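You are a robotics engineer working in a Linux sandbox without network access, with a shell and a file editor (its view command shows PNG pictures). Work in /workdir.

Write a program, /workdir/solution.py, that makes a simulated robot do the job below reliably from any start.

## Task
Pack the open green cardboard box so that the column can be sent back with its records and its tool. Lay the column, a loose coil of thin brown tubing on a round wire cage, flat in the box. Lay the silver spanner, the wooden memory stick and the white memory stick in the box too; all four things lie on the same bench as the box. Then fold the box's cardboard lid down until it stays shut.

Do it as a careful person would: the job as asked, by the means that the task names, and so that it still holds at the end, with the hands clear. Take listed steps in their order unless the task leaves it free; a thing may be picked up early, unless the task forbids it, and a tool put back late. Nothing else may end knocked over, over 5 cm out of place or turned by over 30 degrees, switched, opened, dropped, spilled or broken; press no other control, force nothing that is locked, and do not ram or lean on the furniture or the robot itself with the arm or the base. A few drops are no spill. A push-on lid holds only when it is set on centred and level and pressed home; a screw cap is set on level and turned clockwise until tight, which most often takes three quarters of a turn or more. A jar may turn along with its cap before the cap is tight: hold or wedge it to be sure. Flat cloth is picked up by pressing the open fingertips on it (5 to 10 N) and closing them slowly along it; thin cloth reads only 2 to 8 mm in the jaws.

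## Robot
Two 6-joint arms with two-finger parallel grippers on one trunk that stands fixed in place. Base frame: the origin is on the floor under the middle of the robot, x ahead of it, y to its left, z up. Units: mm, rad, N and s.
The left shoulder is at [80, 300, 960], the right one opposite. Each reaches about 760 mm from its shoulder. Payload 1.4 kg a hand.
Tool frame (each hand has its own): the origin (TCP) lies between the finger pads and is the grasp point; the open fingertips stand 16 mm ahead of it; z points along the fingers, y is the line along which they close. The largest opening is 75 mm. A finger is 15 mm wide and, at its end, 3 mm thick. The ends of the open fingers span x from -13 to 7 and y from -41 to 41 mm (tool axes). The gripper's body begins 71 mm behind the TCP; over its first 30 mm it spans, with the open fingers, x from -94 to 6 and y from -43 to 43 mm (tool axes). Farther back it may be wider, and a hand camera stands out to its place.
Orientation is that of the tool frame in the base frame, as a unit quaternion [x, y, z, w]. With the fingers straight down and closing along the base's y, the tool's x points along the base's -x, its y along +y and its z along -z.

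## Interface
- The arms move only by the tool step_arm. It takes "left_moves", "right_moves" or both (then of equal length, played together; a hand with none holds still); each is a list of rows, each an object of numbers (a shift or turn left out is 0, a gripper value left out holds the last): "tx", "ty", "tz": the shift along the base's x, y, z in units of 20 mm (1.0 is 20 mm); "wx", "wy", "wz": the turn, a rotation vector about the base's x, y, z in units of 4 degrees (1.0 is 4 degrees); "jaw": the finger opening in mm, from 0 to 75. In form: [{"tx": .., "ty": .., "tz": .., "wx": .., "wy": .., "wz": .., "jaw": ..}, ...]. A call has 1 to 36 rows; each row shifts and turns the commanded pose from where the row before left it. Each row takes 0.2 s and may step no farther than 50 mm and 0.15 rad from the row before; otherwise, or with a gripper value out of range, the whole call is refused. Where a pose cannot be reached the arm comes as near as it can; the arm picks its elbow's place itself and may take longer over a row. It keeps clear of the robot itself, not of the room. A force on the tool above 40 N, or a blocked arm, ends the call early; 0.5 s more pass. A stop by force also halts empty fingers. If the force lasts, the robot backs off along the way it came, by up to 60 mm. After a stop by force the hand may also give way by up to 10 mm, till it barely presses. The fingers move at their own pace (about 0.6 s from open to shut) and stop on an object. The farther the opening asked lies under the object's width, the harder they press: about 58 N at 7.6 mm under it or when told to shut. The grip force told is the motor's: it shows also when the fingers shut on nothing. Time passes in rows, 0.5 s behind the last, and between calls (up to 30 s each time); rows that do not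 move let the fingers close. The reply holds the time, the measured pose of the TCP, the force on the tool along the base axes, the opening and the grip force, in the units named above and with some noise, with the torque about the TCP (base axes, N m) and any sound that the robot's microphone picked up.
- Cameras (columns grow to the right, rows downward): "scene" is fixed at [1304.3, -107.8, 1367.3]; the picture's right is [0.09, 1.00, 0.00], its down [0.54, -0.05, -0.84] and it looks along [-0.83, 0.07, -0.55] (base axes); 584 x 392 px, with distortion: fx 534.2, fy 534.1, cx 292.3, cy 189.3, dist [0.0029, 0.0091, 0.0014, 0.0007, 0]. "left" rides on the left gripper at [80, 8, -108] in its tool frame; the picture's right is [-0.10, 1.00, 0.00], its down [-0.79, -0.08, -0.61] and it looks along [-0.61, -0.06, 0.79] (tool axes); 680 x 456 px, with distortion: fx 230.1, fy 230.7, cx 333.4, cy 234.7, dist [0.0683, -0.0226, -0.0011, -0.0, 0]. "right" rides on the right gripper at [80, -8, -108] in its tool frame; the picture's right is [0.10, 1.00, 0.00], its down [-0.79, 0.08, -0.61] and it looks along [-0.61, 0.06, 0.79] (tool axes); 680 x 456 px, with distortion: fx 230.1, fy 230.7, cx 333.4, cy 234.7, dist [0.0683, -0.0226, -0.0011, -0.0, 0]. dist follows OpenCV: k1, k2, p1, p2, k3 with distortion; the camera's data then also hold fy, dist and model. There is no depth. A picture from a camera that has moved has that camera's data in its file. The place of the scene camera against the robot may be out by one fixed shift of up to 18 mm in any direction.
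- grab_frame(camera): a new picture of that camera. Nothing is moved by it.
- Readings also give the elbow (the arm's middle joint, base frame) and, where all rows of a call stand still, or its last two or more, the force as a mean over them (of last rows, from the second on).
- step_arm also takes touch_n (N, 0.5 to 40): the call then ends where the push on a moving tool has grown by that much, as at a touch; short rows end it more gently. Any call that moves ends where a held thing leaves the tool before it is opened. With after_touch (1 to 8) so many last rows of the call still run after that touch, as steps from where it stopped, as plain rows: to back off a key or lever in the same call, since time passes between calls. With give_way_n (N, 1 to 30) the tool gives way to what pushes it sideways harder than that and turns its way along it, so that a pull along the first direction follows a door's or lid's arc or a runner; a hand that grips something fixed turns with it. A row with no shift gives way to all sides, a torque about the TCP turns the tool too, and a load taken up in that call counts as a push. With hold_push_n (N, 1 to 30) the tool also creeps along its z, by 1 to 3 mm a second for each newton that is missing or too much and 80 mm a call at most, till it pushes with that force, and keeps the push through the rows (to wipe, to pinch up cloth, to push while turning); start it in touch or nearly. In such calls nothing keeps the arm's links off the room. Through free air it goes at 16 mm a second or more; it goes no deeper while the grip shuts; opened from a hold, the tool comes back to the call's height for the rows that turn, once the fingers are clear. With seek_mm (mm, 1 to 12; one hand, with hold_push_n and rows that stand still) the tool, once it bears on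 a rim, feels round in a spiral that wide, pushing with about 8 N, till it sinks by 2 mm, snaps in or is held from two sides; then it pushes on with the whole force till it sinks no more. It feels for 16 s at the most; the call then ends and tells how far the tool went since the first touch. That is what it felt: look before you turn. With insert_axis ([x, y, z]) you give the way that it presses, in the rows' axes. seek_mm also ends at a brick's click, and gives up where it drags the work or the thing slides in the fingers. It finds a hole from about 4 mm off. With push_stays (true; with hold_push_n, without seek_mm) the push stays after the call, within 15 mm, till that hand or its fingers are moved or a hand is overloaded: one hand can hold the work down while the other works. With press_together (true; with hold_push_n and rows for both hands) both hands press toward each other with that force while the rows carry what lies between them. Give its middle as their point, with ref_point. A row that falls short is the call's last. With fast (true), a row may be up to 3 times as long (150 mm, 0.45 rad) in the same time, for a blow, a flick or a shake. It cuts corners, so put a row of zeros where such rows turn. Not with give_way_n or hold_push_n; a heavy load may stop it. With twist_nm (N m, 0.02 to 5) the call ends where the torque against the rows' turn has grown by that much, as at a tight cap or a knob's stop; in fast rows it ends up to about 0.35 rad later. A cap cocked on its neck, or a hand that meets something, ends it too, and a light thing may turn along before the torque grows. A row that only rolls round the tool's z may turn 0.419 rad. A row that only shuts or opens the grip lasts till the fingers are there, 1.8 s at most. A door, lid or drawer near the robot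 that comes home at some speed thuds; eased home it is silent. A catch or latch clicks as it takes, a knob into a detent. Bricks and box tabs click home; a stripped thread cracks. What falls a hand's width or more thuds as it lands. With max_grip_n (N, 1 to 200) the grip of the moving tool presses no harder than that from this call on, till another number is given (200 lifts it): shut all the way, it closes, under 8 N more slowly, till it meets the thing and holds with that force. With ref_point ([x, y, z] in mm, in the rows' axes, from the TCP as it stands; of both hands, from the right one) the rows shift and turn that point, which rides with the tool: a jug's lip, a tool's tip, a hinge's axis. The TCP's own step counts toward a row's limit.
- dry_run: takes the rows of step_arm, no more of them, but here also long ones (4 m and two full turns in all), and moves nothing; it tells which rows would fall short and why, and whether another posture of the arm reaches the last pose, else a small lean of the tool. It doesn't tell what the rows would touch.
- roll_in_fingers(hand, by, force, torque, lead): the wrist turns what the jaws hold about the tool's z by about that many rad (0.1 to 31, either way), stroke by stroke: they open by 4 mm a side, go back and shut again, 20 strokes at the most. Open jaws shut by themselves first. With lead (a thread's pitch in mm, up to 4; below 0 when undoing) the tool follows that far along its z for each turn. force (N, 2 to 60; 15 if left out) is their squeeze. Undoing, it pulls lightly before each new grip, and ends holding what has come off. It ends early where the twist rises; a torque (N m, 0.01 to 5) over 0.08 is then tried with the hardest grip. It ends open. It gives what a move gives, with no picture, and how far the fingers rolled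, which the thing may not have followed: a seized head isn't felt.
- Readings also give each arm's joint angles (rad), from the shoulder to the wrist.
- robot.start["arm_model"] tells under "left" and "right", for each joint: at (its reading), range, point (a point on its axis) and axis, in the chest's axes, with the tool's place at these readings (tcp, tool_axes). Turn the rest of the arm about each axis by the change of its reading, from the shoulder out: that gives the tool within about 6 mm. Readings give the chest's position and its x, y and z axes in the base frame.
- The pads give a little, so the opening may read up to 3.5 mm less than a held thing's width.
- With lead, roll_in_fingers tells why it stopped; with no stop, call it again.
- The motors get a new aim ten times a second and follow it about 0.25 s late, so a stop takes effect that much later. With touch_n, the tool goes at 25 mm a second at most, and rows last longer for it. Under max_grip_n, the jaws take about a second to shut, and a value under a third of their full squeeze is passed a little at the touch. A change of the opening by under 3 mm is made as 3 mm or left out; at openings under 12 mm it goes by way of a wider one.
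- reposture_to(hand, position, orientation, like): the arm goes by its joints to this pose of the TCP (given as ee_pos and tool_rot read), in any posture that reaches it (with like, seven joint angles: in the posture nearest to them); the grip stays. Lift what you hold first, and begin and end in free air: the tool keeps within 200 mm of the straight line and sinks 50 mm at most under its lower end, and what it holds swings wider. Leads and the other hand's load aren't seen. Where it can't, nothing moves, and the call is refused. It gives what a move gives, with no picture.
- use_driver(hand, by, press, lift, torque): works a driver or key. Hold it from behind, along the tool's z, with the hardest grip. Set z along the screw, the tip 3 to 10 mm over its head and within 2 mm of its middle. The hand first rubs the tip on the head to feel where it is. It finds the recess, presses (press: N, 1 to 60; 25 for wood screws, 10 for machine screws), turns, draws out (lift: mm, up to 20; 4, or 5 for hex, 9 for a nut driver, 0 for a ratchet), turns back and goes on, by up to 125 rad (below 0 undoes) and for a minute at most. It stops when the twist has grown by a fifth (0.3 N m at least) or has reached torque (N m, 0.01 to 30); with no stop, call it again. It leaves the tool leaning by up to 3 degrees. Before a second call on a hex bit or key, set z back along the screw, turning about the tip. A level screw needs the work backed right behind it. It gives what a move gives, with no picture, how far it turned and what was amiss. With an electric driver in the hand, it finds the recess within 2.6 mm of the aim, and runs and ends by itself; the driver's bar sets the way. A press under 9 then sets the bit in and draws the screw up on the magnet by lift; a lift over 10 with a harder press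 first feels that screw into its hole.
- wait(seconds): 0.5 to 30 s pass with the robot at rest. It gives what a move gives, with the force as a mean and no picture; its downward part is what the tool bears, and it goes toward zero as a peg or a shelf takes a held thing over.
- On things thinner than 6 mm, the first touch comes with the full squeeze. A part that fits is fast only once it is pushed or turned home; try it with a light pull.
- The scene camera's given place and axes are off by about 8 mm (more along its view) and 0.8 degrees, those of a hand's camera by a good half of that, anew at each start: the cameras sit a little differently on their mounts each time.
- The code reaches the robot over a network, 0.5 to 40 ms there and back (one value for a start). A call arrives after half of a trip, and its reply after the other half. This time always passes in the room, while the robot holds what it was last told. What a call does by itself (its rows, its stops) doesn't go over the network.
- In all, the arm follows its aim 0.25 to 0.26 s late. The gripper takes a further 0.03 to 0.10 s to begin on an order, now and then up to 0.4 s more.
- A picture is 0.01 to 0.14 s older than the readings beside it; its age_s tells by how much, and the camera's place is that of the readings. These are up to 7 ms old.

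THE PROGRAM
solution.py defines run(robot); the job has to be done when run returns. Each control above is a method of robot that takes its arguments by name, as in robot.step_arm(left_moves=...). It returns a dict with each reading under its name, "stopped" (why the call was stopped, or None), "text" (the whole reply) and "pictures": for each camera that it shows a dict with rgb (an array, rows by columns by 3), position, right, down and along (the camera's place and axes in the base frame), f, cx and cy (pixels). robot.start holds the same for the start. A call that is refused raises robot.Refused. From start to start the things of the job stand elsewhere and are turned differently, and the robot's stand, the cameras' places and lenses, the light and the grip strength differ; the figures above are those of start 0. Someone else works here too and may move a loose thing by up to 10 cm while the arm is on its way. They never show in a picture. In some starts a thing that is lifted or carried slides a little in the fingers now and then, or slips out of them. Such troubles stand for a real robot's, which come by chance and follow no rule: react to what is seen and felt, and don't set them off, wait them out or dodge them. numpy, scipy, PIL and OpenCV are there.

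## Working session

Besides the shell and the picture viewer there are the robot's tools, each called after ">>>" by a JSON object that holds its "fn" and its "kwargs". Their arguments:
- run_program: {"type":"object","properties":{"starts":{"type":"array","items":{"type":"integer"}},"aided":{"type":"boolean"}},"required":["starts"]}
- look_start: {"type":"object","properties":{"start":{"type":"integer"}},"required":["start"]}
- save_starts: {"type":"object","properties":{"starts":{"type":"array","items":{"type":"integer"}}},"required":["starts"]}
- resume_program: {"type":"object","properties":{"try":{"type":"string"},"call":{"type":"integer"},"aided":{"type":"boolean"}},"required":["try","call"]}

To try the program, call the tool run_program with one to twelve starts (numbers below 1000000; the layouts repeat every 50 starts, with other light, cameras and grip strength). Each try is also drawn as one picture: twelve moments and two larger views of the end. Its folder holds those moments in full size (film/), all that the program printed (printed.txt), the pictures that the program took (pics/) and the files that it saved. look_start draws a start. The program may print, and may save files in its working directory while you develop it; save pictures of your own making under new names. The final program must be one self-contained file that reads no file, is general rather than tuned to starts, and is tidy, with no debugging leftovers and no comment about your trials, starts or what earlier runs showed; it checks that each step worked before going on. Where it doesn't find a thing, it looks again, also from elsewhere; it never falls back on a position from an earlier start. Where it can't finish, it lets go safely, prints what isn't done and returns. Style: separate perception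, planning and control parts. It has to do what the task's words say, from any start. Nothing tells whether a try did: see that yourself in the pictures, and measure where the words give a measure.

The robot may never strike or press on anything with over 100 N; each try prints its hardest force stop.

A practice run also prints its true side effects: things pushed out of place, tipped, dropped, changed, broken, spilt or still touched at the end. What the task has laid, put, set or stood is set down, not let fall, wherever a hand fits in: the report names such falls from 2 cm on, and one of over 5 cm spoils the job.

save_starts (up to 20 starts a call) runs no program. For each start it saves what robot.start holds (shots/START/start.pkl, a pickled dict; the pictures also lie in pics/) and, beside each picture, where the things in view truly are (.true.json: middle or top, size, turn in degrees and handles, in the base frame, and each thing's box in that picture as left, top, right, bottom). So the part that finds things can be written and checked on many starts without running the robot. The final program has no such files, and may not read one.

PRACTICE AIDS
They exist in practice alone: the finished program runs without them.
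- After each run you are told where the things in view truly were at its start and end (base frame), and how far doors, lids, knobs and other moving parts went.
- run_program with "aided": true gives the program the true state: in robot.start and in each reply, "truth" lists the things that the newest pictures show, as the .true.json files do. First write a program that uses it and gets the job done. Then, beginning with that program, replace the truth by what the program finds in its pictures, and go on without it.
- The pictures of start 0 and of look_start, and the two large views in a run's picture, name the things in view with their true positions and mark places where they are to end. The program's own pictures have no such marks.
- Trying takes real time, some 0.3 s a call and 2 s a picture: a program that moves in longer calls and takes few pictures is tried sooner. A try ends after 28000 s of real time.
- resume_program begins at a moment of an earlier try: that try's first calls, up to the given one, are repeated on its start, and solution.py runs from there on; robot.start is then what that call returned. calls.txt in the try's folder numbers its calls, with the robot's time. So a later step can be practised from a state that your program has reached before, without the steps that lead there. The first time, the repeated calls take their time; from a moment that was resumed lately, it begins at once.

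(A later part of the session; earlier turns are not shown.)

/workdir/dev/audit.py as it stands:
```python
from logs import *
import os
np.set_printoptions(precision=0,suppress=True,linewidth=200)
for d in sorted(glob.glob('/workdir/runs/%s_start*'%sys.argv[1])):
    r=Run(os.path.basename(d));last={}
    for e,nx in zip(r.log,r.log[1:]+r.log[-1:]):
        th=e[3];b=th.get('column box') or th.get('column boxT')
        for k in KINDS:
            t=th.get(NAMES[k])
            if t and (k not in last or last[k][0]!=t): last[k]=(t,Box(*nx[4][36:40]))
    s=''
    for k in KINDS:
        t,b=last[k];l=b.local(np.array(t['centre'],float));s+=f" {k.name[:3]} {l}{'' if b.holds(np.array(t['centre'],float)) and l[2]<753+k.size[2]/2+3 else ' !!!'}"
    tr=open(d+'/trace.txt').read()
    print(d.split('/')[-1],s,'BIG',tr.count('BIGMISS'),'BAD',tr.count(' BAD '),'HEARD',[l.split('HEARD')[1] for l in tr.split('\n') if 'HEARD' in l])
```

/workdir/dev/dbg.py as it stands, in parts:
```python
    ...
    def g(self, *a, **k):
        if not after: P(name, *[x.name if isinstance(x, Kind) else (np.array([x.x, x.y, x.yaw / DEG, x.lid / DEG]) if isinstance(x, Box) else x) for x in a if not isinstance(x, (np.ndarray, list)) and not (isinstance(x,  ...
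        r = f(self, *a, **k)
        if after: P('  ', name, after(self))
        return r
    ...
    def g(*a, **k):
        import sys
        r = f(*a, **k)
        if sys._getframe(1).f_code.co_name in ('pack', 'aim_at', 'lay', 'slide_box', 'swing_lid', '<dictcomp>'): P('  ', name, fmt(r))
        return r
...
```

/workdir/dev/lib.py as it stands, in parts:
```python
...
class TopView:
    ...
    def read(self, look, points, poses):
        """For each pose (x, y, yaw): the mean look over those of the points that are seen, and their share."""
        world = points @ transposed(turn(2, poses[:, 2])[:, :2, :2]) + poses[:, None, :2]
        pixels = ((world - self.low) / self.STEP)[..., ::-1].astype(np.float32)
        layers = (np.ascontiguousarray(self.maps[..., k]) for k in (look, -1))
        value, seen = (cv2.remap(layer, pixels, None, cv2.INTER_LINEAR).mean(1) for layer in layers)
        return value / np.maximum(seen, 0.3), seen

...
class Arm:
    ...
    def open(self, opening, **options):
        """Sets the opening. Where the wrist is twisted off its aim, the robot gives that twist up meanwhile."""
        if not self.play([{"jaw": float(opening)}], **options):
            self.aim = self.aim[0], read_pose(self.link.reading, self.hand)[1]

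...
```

>>> {"fn": "run_program", "kwargs": {"starts": [169,170,171,172,173,174,175,176,177,178,179,180], "aided": true}}

```text
start 169: the program ran to its end; ended at 367 s after 261 calls; force stops 0; side effects: none; picture: runs/039_start169/film.png
truly, at the start (base frame, mm): capillary column middle [501.0, 329.0, 767.0], turned -157.0 degrees; column box top [559.0, -25.0, 753.0], turned 102.0 degrees; wooden memory stick middle [470.0, -239.0, 755.0], turned 175.0 degrees; white memory stick middle [405.0, -417.0, 754.0], turned 78.0 degrees; 10 mm spanner middle [516.0, -351.0, 753.0], turned -95.0 degrees; column box lid middle [472.0, -44.0, 955.0], turned to 79.9 degrees (shut 0.0, open 100.0); column box middle [559.0, -25.0, 799.0], turned 102.0 degrees; headspace cap middle [805.0, -260.0, 821.0], turned -90.0 degrees; headspace cap middle [805.0, -364.0, 821.0], turned -90.0 degrees; headspace cap middle [813.0, -312.0, 821.0], turned -90.0 degrees; headspace vial middle [805.0, -260.0, 787.0], turned -90.0 degrees; headspace vial middle [805.0, -364.0, 787.0], turned -90.0 degrees; headspace vial middle [813.0, -312.0, 787.0], turned -90.0 degrees; vial cap middle [804.0, -143.0, 782.0], turned -90.0 degrees
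truly, at the end (base frame, mm): capillary column middle [540.0, 21.0, 771.0], turned 165.0 degrees; column box top [555.0, -24.0, 753.0], turned 102.0 degrees; wooden memory stick middle [624.0, -105.0, 759.0], turned 52.0 degrees; white memory stick middle [507.0, -126.0, 758.0], turned 171.0 degrees; 10 mm spanner middle [576.0, -106.0, 757.0], turned -127.0 degrees; column box lid middle [555.0, -24.0, 849.0], turned to -0.0 degrees (shut 0.0, open 100.0)
truly, parts that move: column box lid turns from 0 (shut) to 100 (open) degrees: 79.9 at the start, -0 to 98.2 on the way, -0 at the end
The box is packed and shut.

start 170: the program ran to its end; ended at 407 s after 282 calls; force stops 0; side effects: none; picture: runs/039_start170/film.png
truly, at the start (base frame, mm): capillary column middle [558.0, 266.0, 767.0], turned -175.0 degrees; column box top [546.0, -14.0, 753.0], turned 101.0 degrees; wooden memory stick middle [479.0, -240.0, 755.0], turned -83.0 degrees; white memory stick middle [506.0, -293.0, 754.0], turned 143.0 degrees; 10 mm spanner middle [510.0, -399.0, 753.0], turned 40.0 degrees; column box lid middle [459.0, -31.0, 955.0], turned to 79.9 degrees (shut 0.0, open 100.0); column box middle [546.0, -14.0, 799.0], turned 101.0 degrees; headspace cap middle [805.0, -260.0, 821.0], turned -90.0 degrees; headspace cap middle [805.0, -364.0, 821.0], turned -90.0 degrees; headspace cap middle [813.0, -312.0, 821.0], turned -90.0 degrees; headspace vial middle [805.0, -260.0, 787.0], turned -90.0 degrees; headspace vial middle [805.0, -364.0, 787.0], turned -90.0 degrees; headspace vial middle [813.0, -312.0, 787.0], turned -90.0 degrees; vial cap middle [804.0, -200.0, 782.0], turned -90.0 degrees; vial cap middle [804.0,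 -143.0, 782.0], turned -90.0 degrees
truly, at the end (base frame, mm): wooden memory stick middle [506.0, -115.0, 759.0], turned 23.0 degrees; column box lid middle [548.0, -14.0, 849.0], turned to -0.0 degrees (shut 0.0, open 100.0)
truly, parts that move: column box lid turns from 0 (shut) to 100 (open) degrees: 79.9 at the start, -0 to 96.8 on the way, -0 at the end; vortex switch turns from -10 (shut) to 10 (open) degrees: -10 at the start, -10 to -10 on the way, -10 at the end
The box is packed and shut.

start 171: the program ran to its end; ended at 401 s after 288 calls; force stops 0; side effects: none; picture: runs/039_start171/film.png
truly, at the start (base frame, mm): capillary column middle [585.0, 282.0, 767.0], turned 106.0 degrees; column box top [666.0, -7.0, 753.0], turned -173.0 degrees; wooden memory stick middle [522.0, -194.0, 755.0], turned -72.0 degrees; white memory stick middle [618.0, -396.0, 754.0], turned 60.0 degrees; 10 mm spanner middle [556.0, -279.0, 753.0], turned 146.0 degrees; column box lid middle [677.0, -95.0, 955.0], turned to 79.9 degrees (shut 0.0, open 100.0); column box middle [666.0, -7.0, 799.0], turned -173.0 degrees
truly, at the end (base frame, mm): capillary column middle [714.0, -10.0, 771.0], turned 155.0 degrees; column box lid middle [665.0, -10.0, 849.0], turned to -0.0 degrees (shut 0.0, open 100.0)
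truly, parts that move: column box lid turns from 0 (shut) to 100 (open) degrees: 79.9 at the start, -0 to 79.9 on the way, -0 at the end
The box is packed and shut.

start 172: the program ran to its end; ended at 342 s after 233 calls; force stops 0; side effects: none; picture: runs/039_start172/film.png
truly, at the start (base frame, mm): capillary column middle [606.0, 371.0, 767.0], turned 97.0 degrees; wooden memory stick middle [429.0, -89.0, 755.0], turned -115.0 degrees; white memory stick middle [400.0, -326.0, 754.0], turned 25.0 degrees; 10 mm spanner middle [578.0, -91.0, 753.0], turned 7.0 degrees; column box lid middle [619.0, 100.0, 955.0], turned to 79.9 degrees (shut 0.0, open 100.0); headspace cap middle [813.0, -212.0, 821.0], turned -90.0 degrees; lab beaker middle [815.0, -350.0, 797.0], turned -90.0 degrees; headspace cap middle [805.0, -160.0, 821.0], turned -90.0 degrees; column box middle [530.0, 100.0, 799.0], turned -90.0 degrees; headspace vial middle [805.0, -160.0, 787.0], turned -90.0 degrees; microfibre cloth middle [513.0, -712.0, 753.0], its own corners [[414.0, -610.0, 753.0], [409.0, -804.0, 753.0], [605.0, -811.0, 753.0], [610.0, -616.0, 754.0]], 100% lying open
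truly, at the end (base frame, mm): capillary column middle [531.0, 136.0, 771.0], turned 117.0 degrees; wooden memory stick middle [549.0, 148.0, 759.0], turned -6.0 degrees; white memory stick middle [551.0, -3.0, 758.0], turned -164.0 degrees; 10 mm spanner middle [511.0, 23.0, 757.0], turned 14.0 degrees; column box lid middle [529.0, 104.0, 849.0], turned to -0.0 degrees (shut 0.0, open 100.0); microfibre cloth middle [513.0, -712.0, 753.0], its own corners [[414.0, -610.0, 753.0], [409.0, -804.0, 753.0], [605.0, -811.0, 753.0], [610.0, -616.0, 754.0]], 100% lying open; column box middle [529.0, 104.0, 799.0], turned -89.0 degrees
truly, parts that move: column box lid turns from 0 (shut) to 100 (open) degrees: 79.9 at the start, -0 to 79.9 on the way, -0 at the end
The box is packed and shut.

start 173: the program ran to its end; ended at 350 s after 240 calls; force stops 0; side effects: none; picture: runs/039_start173/film.png
truly, at the start (base frame, mm): capillary column middle [537.0, 332.0, 767.0], turned -56.0 degrees; column box top [599.0, 33.0, 753.0], turned -169.0 degrees; wooden memory stick middle [522.0, -196.0, 755.0], turned -38.0 degrees; white memory stick middle [437.0, -386.0, 754.0], turned 60.0 degrees; 10 mm spanner middle [588.0, -288.0, 753.0], turned -92.0 degrees; column box lid middle [615.0, -54.0, 955.0], turned to 79.9 degrees (shut 0.0, open 100.0); column box middle [599.0, 33.0, 799.0], turned -169.0 degrees; headspace cap middle [805.0, -314.0, 821.0], turned -90.0 degrees; headspace vial middle [805.0, -314.0, 787.0], turned -90.0 degrees; headspace cap middle [813.0, -262.0, 821.0], turned -90.0 degrees; headspace cap middle [805.0, -210.0, 821.0], turned -90.0 degrees; headspace vial middle [813.0, -262.0, 787.0],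 turned -90.0 degrees; headspace vial middle [805.0, -210.0, 787.0], turned -90.0 degrees; lab beaker middle [815.0, -400.0, 797.0], turned -90.0 degrees; vial cap middle [804.0, -150.0, 782.0], turned -90.0 degrees
truly, at the end (base frame, mm): capillary column middle [633.0, 43.0, 771.0], turned -177.0 degrees; column box lid middle [598.0, 33.0, 849.0], turned to -0.0 degrees (shut 0.0, open 100.0); microfibre cloth middle [513.0, -762.0, 753.0], its own corners [[414.0, -660.0, 753.0], [409.0, -854.0, 753.0], [605.0, -861.0, 753.0], [610.0, -666.0, 754.0]], 100% lying open
truly, parts that move: column box lid turns from 0 (shut) to 100 (open) degrees: 79.9 at the start, -0 to 96.2 on the way, -0 at the end; vortex switch turns from -10 (shut) to 10 (open) degrees: -10 at the start, -10 to -10 on the way, -10 at the end
The box is packed and shut.

start 174: the program ran to its end; ended at 431 s after 307 calls; force stops 0; side effects: none; picture: runs/039_start174/film.png
truly, at the start (base frame, mm): capillary column middle [501.0, 452.0, 767.0], turned -67.0 degrees; column box top [630.0, 159.0, 753.0], turned 97.0 degrees; wooden memory stick middle [486.0, -224.0, 755.0], turned -29.0 degrees; white memory stick middle [629.0, -323.0, 754.0], turned -106.0 degrees; 10 mm spanner middle [603.0, -216.0, 753.0], turned 61.0 degrees; column box lid middle [542.0, 149.0, 955.0], turned to 79.9 degrees (shut 0.0, open 100.0)
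truly, at the end (base frame, mm): column box lid middle [630.0, 156.0, 849.0], turned to -0.0 degrees (shut 0.0, open 100.0); microfibre cloth middle [563.0, -762.0, 753.0], its own corners [[464.0, -660.0, 753.0], [459.0, -854.0, 753.0], [655.0, -861.0, 753.0], [660.0, -666.0, 754.0]], 100% lying open
truly, parts that move: column box lid turns from 0 (shut) to 100 (open) degrees: 79.9 at the start, -0 to 97.5 on the way, -0 at the end; vortex switch turns from -10 (shut) to 10 (open) degrees: -10 at the start, -10 to -10 on the way, -10 at the end; second ctrl key slides from 0 (shut) to 3 (open) mm: -0 at the start, -0 to -0 on the way, -0 at the end; left key slides from 0 (shut) to 3 (open) mm: -0 at the start, -0 to -0 on the way, -0 at the end; down key slides from 0 (shut) to 3 (open) mm: -0 at the start, -0 to -0 on the way, -0 at the end; right key slides from 0 (shut) to 3 (open) mm: -0 at the start, -0 to -0 on the way, -0 at the end
The box is packed and shut.

start 175: the program ran to its end; ended at 310 s after 221 calls; force stops 0; side effects: none; picture: runs/039_start175/film.png
truly, at the start (base frame, mm): capillary column middle [578.0, 309.0, 767.0], turned 144.0 degrees; column box top [548.0, -47.0, 753.0], turned -84.0 degrees; wooden memory stick middle [484.0, -249.0, 755.0], turned -52.0 degrees; white memory stick middle [485.0, -331.0, 754.0], turned 1.0 degrees; 10 mm spanner middle [537.0, -401.0, 753.0], turned -20.0 degrees; column box lid middle [636.0, -37.0, 955.0], turned to 79.9 degrees (shut 0.0, open 100.0); column box middle [548.0, -47.0, 799.0], turned -84.0 degrees
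truly, at the end (base frame, mm): capillary column middle [546.0, -95.0, 771.0], turned 111.0 degrees; column box top [548.0, -48.0, 753.0], turned -84.0 degrees; wooden memory stick middle [569.0, -105.0, 759.0], turned -146.0 degrees; white memory stick middle [474.0, 4.0, 758.0], turned -83.0 degrees; 10 mm spanner middle [515.0, 31.0, 757.0], turned -22.0 degrees; column box lid middle [548.0, -48.0, 849.0], turned to -0.0 degrees (shut 0.0, open 100.0)
truly, parts that move: column box lid turns from 0 (shut) to 100 (open) degrees: 79.9 at the start, -0 to 79.9 on the way, -0 at the end
The box is packed and shut.

start 176: the program ran to its end; ended at 269 s after 199 calls; force stops 0; side effects: none; picture: runs/039_start176/film.png
truly, at the start (base frame, mm): capillary column middle [488.0, 303.0, 767.0], turned -3.0 degrees; column box top [472.0, -81.0, 753.0], turned -29.0 degrees; wooden memory stick middle [425.0, -312.0, 755.0], turned -150.0 degrees; white memory stick middle [425.0, -400.0, 754.0], turned 135.0 degrees; 10 mm spanner middle [530.0, -431.0, 753.0], turned -134.0 degrees; column box lid middle [515.0, -3.0, 955.0], turned to 79.9 degrees (shut 0.0, open 100.0); column box middle [472.0, -81.0, 799.0], turned -29.0 degrees; headspace cap middle [755.0, -310.0, 821.0], turned -90.0 degrees; headspace vial middle [755.0, -310.0, 787.0], turned -90.0 degrees; vial cap middle [754.0, -250.0, 782.0], turned -90.0 degrees; headspace cap middle [763.0, -362.0, 821.0], turned -90.0 degrees; headspace cap middle [755.0, -414.0, 821.0], turned -90.0 degrees; headspace vial middle [763.0, -362.0, 787.0], turned -90.0 degrees; vial cap middle [754.0, -193.0, 782.0], turned -90.0 degrees; headspace vial middle [755.0, -414.0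, 787.0], turned -90.0 degrees; vial cap middle [754.0, -150.0, 782.0], turned -90.0 degrees
truly, at the end (base frame, mm): capillary column middle [506.0, -95.0, 771.0], turned -10.0 degrees; column box lid middle [475.0, -85.0, 849.0], turned to -0.0 degrees (shut 0.0, open 100.0); column box middle [475.0, -85.0, 799.0], turned -29.0 degrees; headspace cap middle [755.0, -414.0, 821.0], turned -90.0 degrees
truly, parts that move: column box lid turns from 0 (shut) to 100 (open) degrees: 79.9 at the start, -0 to 79.9 on the way, -0 at the end; vortex switch turns from -10 (shut) to 10 (open) degrees: -10 at the start, -10 to -10 on the way, -10 at the end
The box is packed and shut.

start 177: the program ran to its end; ended at 285 s after 213 calls; force stops 0; side effects: none; picture: runs/039_start177/film.png
truly, at the start (base frame, mm): capillary column middle [523.0, 351.0, 767.0], turned 104.0 degrees; column box top [536.0, 55.0, 753.0], turned -86.0 degrees; wooden memory stick middle [438.0, -283.0, 755.0], turned 148.0 degrees; white memory stick middle [459.0, -417.0, 754.0], turned -104.0 degrees; 10 mm spanner middle [605.0, -298.0, 753.0], turned -12.0 degrees; column box lid middle [625.0, 61.0, 955.0], turned to 79.9 degrees (shut 0.0, open 100.0); column box middle [536.0, 55.0, 799.0], turned -86.0 degrees; headspace cap middle [805.0, -310.0, 821.0], turned -90.0 degrees; headspace vial middle [805.0, -310.0, 787.0], turned -90.0 degrees; vial cap middle [804.0, -250.0, 782.0], turned -90.0 degrees; headspace cap middle [813.0, -362.0, 821.0], turned -90.0 degrees; headspace cap middle [805.0, -414.0, 821.0], turned -90.0 degrees; headspace vial middle [813.0, -362.0, 787.0], turned -90.0 degrees; vial cap middle [804.0, -193.0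, 782.0], turned -90.0 degrees; headspace vial middle [805.0, -414.0, 787.0], turned -90.0 degrees; vial cap middle [804.0, -150.0, 782.0], turned -90.0 degrees
truly, at the end (base frame, mm): capillary column middle [522.0, 99.0, 771.0], turned 54.0 degrees; column box top [534.0, 56.0, 753.0], turned -86.0 degrees; wooden memory stick middle [513.0, 77.0, 759.0], turned 165.0 degrees; white memory stick middle [541.0, -54.0, 758.0], turned 26.0 degrees; 10 mm spanner middle [501.0, -28.0, 757.0], turned 25.0 degrees; column box lid middle [534.0, 56.0, 849.0], turned to -0.0 degrees (shut 0.0, open 100.0)
truly, parts that move: column box lid turns from 0 (shut) to 100 (open) degrees: 79.9 at the start, -0 to 79.9 on the way, -0 at the end
The box is packed and shut.

start 178: the program ran to its end; ended at 287 s after 193 calls; force stops 0; side effects: none; picture: runs/039_start178/film.png
truly, at the start (base frame, mm): capillary column middle [530.0, 394.0, 767.0], turned -174.0 degrees; wooden memory stick middle [391.0, -249.0, 755.0], turned -36.0 degrees; white memory stick middle [403.0, -345.0, 754.0], turned 154.0 degrees; 10 mm spanner middle [563.0, -214.0, 753.0], turned 46.0 degrees; column box lid middle [493.0, 223.0, 955.0], turned to 79.9 degrees (shut 0.0, open 100.0); headspace cap middle [805.0, -314.0, 821.0], turned -90.0 degrees; headspace vial middle [805.0, -314.0, 787.0], turned -90.0 degrees; headspace cap middle [813.0, -262.0, 821.0], turned -90.0 degrees; headspace cap middle [805.0, -210.0, 821.0], turned -90.0 degrees; headspace vial middle [813.0, -262.0, 787.0], turned -90.0 degrees; headspace vial middle [805.0, -210.0, 787.0], turned -90.0 degrees; lab beaker middle [815.0, -400.0, 797.0], turned -90.0 degrees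; vial cap middle [804.0, -150.0, 782.0], turned -90.0 degrees
truly, at the end (base frame, mm): white memory stick middle [394.0, 85.0, 758.0], turned 96.0 degrees; column box lid middle [501.0, 135.0, 849.0], turned to -0.0 degrees (shut 0.0, open 100.0); column box middle [501.0, 135.0, 799.0], turned 6.0 degrees; microfibre cloth middle [513.0, -762.0, 753.0], its own corners [[414.0, -660.0, 753.0], [409.0, -854.0, 753.0], [605.0, -861.0, 753.0], [610.0, -666.0, 754.0]], 100% lying open
truly, parts that move: column box lid turns from 0 (shut) to 100 (open) degrees: 79.9 at the start, -0 to 79.9 on the way, -0 at the end
The box is packed and shut.

start 179: the program ran to its end; ended at 312 s after 237 calls; force stops 0; side effects: none; picture: runs/039_start179/film.png
truly, at the start (base frame, mm): capillary column middle [532.0, 287.0, 767.0], turned -92.0 degrees; column box top [515.0, -10.0, 753.0], turned -36.0 degrees; wooden memory stick middle [518.0, -237.0, 755.0], turned 132.0 degrees; white memory stick middle [461.0, -363.0, 754.0], turned 134.0 degrees; 10 mm spanner middle [591.0, -347.0, 753.0], turned -13.0 degrees; column box lid middle [567.0, 62.0, 955.0], turned to 79.9 degrees (shut 0.0, open 100.0); column box middle [515.0, -10.0, 799.0], turned -36.0 degrees; headspace cap middle [805.0, -260.0, 821.0], turned -90.0 degrees; headspace cap middle [805.0, -364.0, 821.0], turned -90.0 degrees; headspace cap middle [813.0, -312.0, 821.0], turned -90.0 degrees; headspace vial middle [805.0, -260.0, 787.0], turned -90.0 degrees; headspace vial middle [805.0, -364.0, 787.0], turned -90.0 degrees; headspace vial middle [813.0, -312.0, 787.0], turned -90.0 degrees; vial cap middle [804.0, -200.0, 782.0], turned -90.0 degrees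; vial cap middle [804.0, -143.0, 782.0], turned -90.0 degrees
truly, at the end (base frame, mm): capillary column middle [561.0, -31.0, 771.0], turned -125.0 degrees; wooden memory stick middle [558.0, -45.0, 759.0], turned 78.0 degrees; white memory stick middle [434.0, -33.0, 758.0], turned 143.0 degrees; column box lid middle [515.0, -10.0, 849.0], turned to -0.0 degrees (shut 0.0, open 100.0)
truly, parts that move: column box lid turns from 0 (shut) to 100 (open) degrees: 79.9 at the start, -0 to 79.9 on the way, -0 at the end; vortex switch turns from -10 (shut) to 10 (open) degrees: -10 at the start, -10 to -10 on the way, -10 at the end
Setback: the right arm was stopped in row 4 (right hand): the held thing left the tool; the commanded pose is now the measured one
The box is packed and shut.

start 180: the program ran to its end; ended at 298 s after 221 calls; force stops 0; side effects: none; picture: runs/039_start180/film.png
truly, at the start (base frame, mm): capillary column middle [534.0, 305.0, 767.0], turned -61.0 degrees; column box top [529.0, -10.0, 753.0], turned -74.0 degrees; wooden memory stick middle [345.0, -149.0, 755.0], turned -10.0 degrees; white memory stick middle [443.0, -317.0, 754.0], turned -103.0 degrees; 10 mm spanner middle [555.0, -317.0, 753.0], turned 138.0 degrees; column box lid middle [614.0, 14.0, 955.0], turned to 79.9 degrees (shut 0.0, open 100.0); column box middle [529.0, -10.0, 799.0], turned -74.0 degrees; headspace cap middle [755.0, -260.0, 821.0], turned -90.0 degrees; headspace cap middle [755.0, -364.0, 821.0], turned -90.0 degrees; headspace cap middle [763.0, -312.0, 821.0], turned -90.0 degrees; headspace vial middle [755.0, -260.0, 787.0], turned -90.0 degrees; headspace vial middle [755.0, -364.0, 787.0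], turned -90.0 degrees; headspace vial middle [763.0, -312.0, 787.0], turned -90.0 degrees; vial cap middle [754.0, -200.0, 782.0], turned -90.0 degrees; vial cap middle [754.0, -143.0, 782.0], turned -90.0 degrees; lab beaker middle [765.0, -450.0, 797.0], turned -90.0 degrees
truly, at the end (base frame, mm): capillary column middle [506.0, 33.0, 771.0], turned -98.0 degrees; white memory stick middle [564.0, -120.0, 758.0], turned 37.0 degrees; 10 mm spanner middle [527.0, -90.0, 757.0], turned -142.0 degrees; column box lid middle [528.0, -12.0, 849.0], turned to -0.0 degrees (shut 0.0, open 100.0); microfibre cloth middle [463.0, -812.0, 753.0], its own corners [[364.0, -710.0, 753.0], [359.0, -904.0, 753.0], [555.0, -911.0, 753.0], [560.0, -716.0, 754.0]], 100% lying open; headspace cap middle [755.0, -364.0, 821.0], turned -90.0 degrees
truly, parts that move: column box lid turns from 0 (shut) to 100 (open) degrees: 79.9 at the start, -0 to 79.9 on the way, -0 at the end; vortex switch turns from -10 (shut) to 10 (open) degrees: -10 at the start, -10 to -10 on the way, -10 at the end
The box is packed and shut.
```

```bash
cd /workdir/dev && export OMP_NUM_THREADS=1 && python audit.py 039; python ctl_stats.py 036 038 039; for s in 038_start303 039_start179; do echo $s; grep -B9 -A12 SETBACK ../runs/$s/trace.txt | grep -v "  fit " | cut -c1-170; done
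```

```text
039_start169  col [ 46.   7. 771.] spa [-86.  -1. 757.] woo [-95. -48. 759.] whi [-90.  71. 758.] BIG 0 BAD 8 HEARD [' thud']
039_start170  col [ 43.   8. 771.] spa [-93. -19. 757.] woo [-93.  63. 759.] whi [-63. -63. 758.] BIG 0 BAD 4 HEARD [' thud']
039_start171  col [-48.   4. 771.] spa [ 82. -25. 757.] woo [-42.  -3. 759.] whi [ 44. -71. 758.] BIG 2 BAD 5 HEARD [' thud']
039_start172  col [-30.   3. 771.] spa [ 82. -18. 757.] woo [-42.  22. 759.] whi [109.  22. 758.] BIG 0 BAD 4 HEARD [' thud']
039_start173  col [-33.  -6. 771.] spa [ 80. -19. 757.] woo [ 95.  61. 759.] whi [114.  17. 758.] BIG 1 BAD 6 HEARD [' thud']
039_start174  col [ 36.   8. 771.] spa [-76. -14. 757.] woo [ 28.  12. 759.] whi [-106.   41.  758.] BIG 2 BAD 4 HEARD [' thud']
039_start175  col [ 47.  -8. 771.] spa [-82. -25. 757.] woo [ 59.  13. 759.] whi [-60. -69. 758.] BIG 0 BAD 1 HEARD [' thud']
039_start176  col [ 36.   4. 771.] spa [-76. -25. 757.] woo [ 16.   1. 759.] whi [ 66.  24. 758.] BIG 0 BAD 1 HEARD [' thud']
039_start177  col [-36. -10. 771.] spa [ 90. -39. 757.] woo [-14. -20. 759.] whi [118.  -1. 758.] BIG 0 BAD 6 HEARD [' thud']
039_start178  col [ 40.  -1. 771.] spa [-75. -26. 757.] woo [ 42.  -8. 759.] whi [-110.  -45.  758.] BIG 0 BAD 3 HEARD [' thud']
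039_start179  col [ 46.   9. 771.] spa [-81. -23. 757.] woo [ 52.  -4. 759.] whi [-54. -68. 758.] BIG 2 BAD 5 HEARD [' thud']
039_start180  col [-50.  -7. 771.] spa [ 74. -20. 757.] woo [-45. -16. 759.] whi [113.   7. 758.] BIG 0 BAD 3 HEARD [' thud']
36 runs; picks 107 failed 0 ; BIGMISS per run 1.0 max [16. 16. 19. 22.]
travel end miss rms [1.6 1.2 2.6]  settle rms [0.9 0.6 1.3]
pick touch: xy rms [1.2 0.6] z pct [3.4 4.8 5.3 6.1 7.3] Fz pct [2.5 3.8 4.6 5.6 8.3]
   036_start154 ok settle z -6.0 touch (np.float64(2.2), np.float64(-0.1), np.float64(5.6)) Fz 3.0
   036_start154 ok settle z -2.9 touch (np.float64(1.0), np.float64(0.2), np.float64(3.7)) Fz 3.4
   038_start153 ok settle z -3.5 touch (np.float64(-0.7), np.float64(-0.1), np.float64(5.1)) Fz 3.2
   039_start174 ok settle z -3.5 touch (np.float64(0.4), np.float64(-1.1), np.float64(3.4)) Fz 1.2
   039_start177 ok settle z -6.3 touch (np.float64(0.7), np.float64(-0.2), np.float64(5.2)) Fz 1.6
lay touch: xy rms [1.5 1. ] z pct [ 1.4  2.9  3.9  8.5 10.3] Fz pct [1.  2.  3.  4.1 5.6]
038_start303
[  110 c65 p29]    spot spanner ['r'] 0.85 [ 604.9 -424.1] err [-3.7 -3.5] yaw 1
[  110 c65 p29]    plan_transfer 2+3 grasp [14.3 15.9 -0.1] -0.51 lay [ 69.4 -19.9] [-20.2   2.3  -0. ]
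[  113 c66 p29]    travel right p [ 585.3 -429.3  805.6] miss [ 0.1  0.5 -1.3] F [-4.0, 0.9, 2.2] jaw 38.1 clear 36 3s
[  113 c68 p31]    is_there [ 0.3 -2.3 -0. ]
[  117 c72 p31]    settle right p [ 588.  -430.8  772.8] miss [-0.2  0.5 -1.2] F [4.7, -1.8, -0.4] jaw 38.1
[  119 c74 p31]    touch_down right p [ 589.4 -431.4  765.8] miss [ 0.6 -0.2  4.8] F [-5.8, 1.1, 3.0] jaw 38.1
[  121 c75 p31]    open right p [ 590.3 -430.6  766. ] miss [1.5 0.6 5. ] F [7.7, -1.3, 3.7] jaw 10.0
[  121 c75 p31]    grip right p [ 590.3 -430.6  766. ] miss [1.5 0.6 5. ] F [7.7, -1.3, 3.7] jaw 10.0
[  123 c76 p31] SETBACK the right arm was stopped in row 3 (right hand): the held thing left the tool; the commanded pose is now the measured one
[  123 c76 p31] recover
[  124 c77 p31]    open right p [ 588.6 -430.4  788. ] miss [0.  0.  0.1] F [-0.8, 0.5, 0.0] jaw 0.0
[  124 c77 p31]    grip right p [ 588.6 -430.4  788. ] miss [0.  0.  0.1] F [-0.8, 0.5, 0.0] jaw 0.0
[  125 c78 p31]    open right p [ 588.6 -430.1  788. ] miss [0.  0.3 0.1] F [-0.3, -0.2, 0.6] jaw 24.0
[  131 c82 p31]    travel right p [ 342.  -451.6  972.7] miss [ 2.  -1.6  2.7] F [5.6, -1.6, 2.4] jaw 74.6 clear 104 4s
[  131 c82 p31] pack spanner
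[  131 c85 p34]    spot wooden memory stick ['s', 'l', 'r'] 0.71 [ 553.  -212.3] err [-6.3 14.2] yaw -179
[  131 c85 p34]    spot spanner ['s', 'l', 'r'] 0.81 [ 600.9 -424.5] err [-4.1 -1.6] yaw 1
[  131 c85 p34]    spot white memory stick ['s', 'l', 'r'] 0.60 [ 489.6 -311.8] err [-2.8 -1.4] yaw 10
[  131 c85 p34]    plan_stage right None 5
039_start179
[  130 c79 p33]    is_there [ 0.7 -0.1 -0. ]
[  135 c83 p33]    settle right p [ 568.4 -343.1  773.4] miss [ 0.2 -0.  -0.6] F [0.4, -0.2, 1.3] jaw 38.0
[  136 c85 p33]    touch_down right p [ 569.5 -343.   767.2] miss [0.9 0.2 6.3] F [0.1, -0.8, 3.1] jaw 38.0
[  139 c86 p33]    open right p [ 570.  -344.   766.8] miss [ 1.5 -0.8  5.9] F [-9.3, 0.3, 2.0] jaw 10.1
[  139 c86 p33]    grip right p [ 570.  -344.   766.8] miss [ 1.5 -0.8  5.9] F [-9.3, 0.3, 2.0] jaw 10.1
[  141 c88 p33] lay right
[  141 c89 p34]    plan_lay [-83.6 -24.8] [23.8  0.   9.5]
[  141 c89 p34]    PATH ends 37 11 min 11 mid 30 len 495 cpu 0.4
[  143 c90 p34] SETBACK the right arm was stopped in row 4 (right hand): the held thing left the tool; the commanded pose is now the measured one
[  143 c90 p34] recover
[  144 c91 p34]    open right p [ 590.  -276.5  852.2] miss [-0.2  0.  -0.4] F [-1.6, 0.3, -0.3] jaw 0.0
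[  144 c91 p34]    grip right p [ 590.  -276.5  852.2] miss [-0.2  0.  -0.4] F [-1.6, 0.3, -0.3] jaw 0.0
[  144 c92 p34]    open right p [ 590.  -276.7  852.2] miss [-0.2 -0.2 -0.4] F [0.4, -0.3, 0.3] jaw 24.0
[  148 c93 p34]    travel right p [ 339.5 -448.6  972.3] miss [-0.5  1.4  2.3] F [5.7, -3.0, 2.0] jaw 75.0 clear 105 4s
[  148 c93 p34] pack spanner
[  148 c96 p37]    spot wooden memory stick ['s', 'l', 'r'] 0.83 [ 519.4 -236.4] err [1.8 0.1] yaw -2
[  148 c96 p37]    spot spanner ['s', 'l', 'r'] 0.73 [ 571.  -322.8] err [-6.2 -2. ] yaw 178
[  148 c96 p37]    spot white memory stick ['s', 'l', 'r'] 0.70 [ 457.  -362.1] err [-3.   0.1] yaw -3
[  148 c96 p37]    plan_stage right None 5
```

```bash
cd /workdir/dev && export OMP_NUM_THREADS=1 && cat > y11.py <<'E'
from logs import *
import re,os
np.set_printoptions(precision=1,suppress=True,linewidth=200)
rows=[]
for f in sorted(glob.glob('/workdir/runs/0[123]*_start*/trace.txt')):
    name=f.split('/')[-2]
    if name<'019': continue
    L=open(f).read().split('\n')
    for i,l in enumerate(L):
        m=re.search(r'\] pick (\w+) (spanner|wooden|white|column)',l)
        if not m: continue
        seg=[]
        for x in L[i+1:]:
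            if '] pack ' in x or 'shut_lid' in x: break
            seg.append(x)
        pt=[x for x in seg if 'plan_transfer' in x]; g=[k for k,x in enumerate(seg) if '   grip ' in x]
        if not g: continue
        jaw0=float(seg[g[0]].split('jaw')[1])
        if jaw0<1.2: continue
        lost=[k for k,x in enumerate(seg) if 'left the tool' in x or 'slipped' in x]
        later=[float(re.search(r'jaw ([\d.]+)',x).group(1)) for x in seg[g[0]+1:lost[0] if lost else None] if ('travel' in x or 'touch_down' in x) and m.group(1) in x]
        gr=np.array([float(v) for v in re.search(r'grasp \[([^\]]*)\] ([-\d.]+)',pt[-1]).group(1).split()]+[float(re.search(r'grasp \[[^\]]*\] ([-\d.]+)',pt[-1]).group(1))])
        tl=lambda x: int(re.search(r'\[ *(\d+) c',x).group(1))
        rows.append((m.group(2),name,bool(lost),gr,jaw0,later[:3],(tl(seg[lost[0]])-tl(seg[g[0]])) if lost else None))
for k in ('column','spanner','wooden','white'):
    R=[r for r in rows if r[0]==k];print(k,len(R),'lost',sum(r[2] for r in R))
for r in rows:
    if r[2]: print(*r)
S=[r for r in rows if r[0]=='spanner' and not r[2]]
G=np.array([r[3] for r in S]);print('kept pct',np.percentile(np.abs(G[:,1:]),[10,50,90],axis=0).T)
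print('jaw0',np.percentile([r[4] for r in S],[0,5,50,95,100]),'creep',np.percentile([r[5][-1]-r[4] for r in S if r[5]],[0,5,50,95,100]))
E
python y11.py; sed -n 1,75p ../src/g_grasp.py
```

```text
column 94 lost 0
spanner 98 lost 4
wooden 94 lost 0
white 94 lost 0
spanner 024_start107 True [-15.2  45.6   0.7   1. ] 11.9 [] 3
spanner 035_start139 True [-7.   9.2  0.1 -0.5] 10.1 [] 5
spanner 038_start303 True [14.3 15.9 -0.1 -0.5] 10.0 [] 2
spanner 039_start179 True [-15.9  11.7   0.2  -0.6] 10.1 [] 4
kept pct [[ 5.1 11.8 26.1]
 [ 0.   0.2  0.8]
 [ 0.2  0.5  0.6]]
jaw0 [ 9.7  9.8 10.1 10.8 13.5] creep [-0.3 -0.2  0.   0.   0. ]
# ======================================================================================
# Planning: how to take a thing and where to lay it
# ======================================================================================

HOVER = 40.0                            # the last stretch to a thing or to the floor is straight
RELEASE = 14.0                          # by so much the fingers open to let go
PINCH = np.array([1.0, 0.0, 12.0])      # where the fingertips meet a flat thing, in the tool frame


def shortfall(value, wanted):
    """A cost that is 0 from the wanted value on, 30 at zero, and steep below."""
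    return 30 * (np.maximum(wanted - value, 0) / wanted) ** 2 + 30 * np.maximum(-value, 0) / wanted


def tip_depth(rot, jaw):
    """How far the lowest corner of the fingertips is below the TCP."""
    return np.max(-rot[..., 2, :] @ corners((-5, 6), (-jaw / 2 - 2, jaw / 2 + 2), (FINGER_TIP,)).T, -1)


def way_out(rot):
    """The direction in which the hand comes to a place and leaves it."""
    return unit(UP - 0.35 * rot[..., 2])


def pose_cost(kinematics, world, poses, jaw, ground, budget):
    """The cost of being near joint limits and obstacles in poses (position, rotation) of shape (k, n, ...)."""
    q, room = kinematics.solve(*poses)
    cost = shortfall(room.min(0), 0.25)
    worth = cost < budget
    centres, radii = arm_balls(kinematics, q[:, worth], hand_balls(np.broadcast_to(jaw, cost.shape)[worth]))
    above = np.where(radii > 8, centres[..., 2] - ground, np.inf)
    gaps = np.minimum(world_gaps(world, centres, radii), above + 4 - radii)
    cost[worth] += shortfall(gaps.min((0, 2)), 20)
    cost[~worth] += 150
    return cost


def hover(pose, share=1.0):
    return pose[0] + share * HOVER * way_out(pose[1]), pose[1]


def with_hover(p, rot):
    return np.array([p, hover((p, rot))[0]]), np.array([rot, rot])


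def grasp_pose(thing, choice):
    """Choices (heading, pitch, roll, offset) as tool poses, and the thing's pose in the tool frame after the grip."""
    heading, pitch, roll, offset = np.moveaxis(choice, -1, 0)
    kind, rot = thing.kind, tool_rotation(heading, pitch, roll)
    level = transposed(tool_rotation(0.0, pitch))
    if kind is COLUMN:
        to_wall = np.where(offset < 0, -1, 1)[..., None] * np.array([0, (CAGE_INNER + CAGE_OUTER) / 2, 0]) + 2 * UP
        hold = -rotate(level, to_wall), level @ turn(2, thing.yaw - heading)
        return (thing.centre + rotate(turn(2, heading), to_wall), rot), hold
    along = (kind.grip_at + kind.grip_range * offset)[..., None] * np.array([1.0, 0, 0])
    p = thing.centre + along @ thing.frame[1].T - rot @ PINCH
    p[..., 2] = thing.ground + tip_depth(rot, kind.grip_width)
    to_pinch = (p + rot @ PINCH - thing.centre) * UP + along
    squared = level @ turn(2, np.pi * (np.cos(heading - thing.yaw) < 0))
    return (p, rot), (PINCH - rotate(squared, to_pinch), squared)


def grasp_skew(thing, choice):
    """By how much the closing fingers have to turn the thing."""
    return wrap(2 * (choice[..., 0] - thing.yaw)) / 2 * (thing.kind is not COLUMN)


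def grasp_opening(thing, choice):
    """Wider for a skew grasp, and narrower on the box's floor, where there is little room."""
    in_box = thing.ground > BENCH_Z + CARD / 2
    return np.minimum(thing.kind.opening - 10 * in_box + 36 * grasp_skew(thing, choice) ** 2, WIDE_OPEN)


def grasp_cost(kinematics, world, thing, choice):
    heading, pitch, roll, offset = choice.T
```

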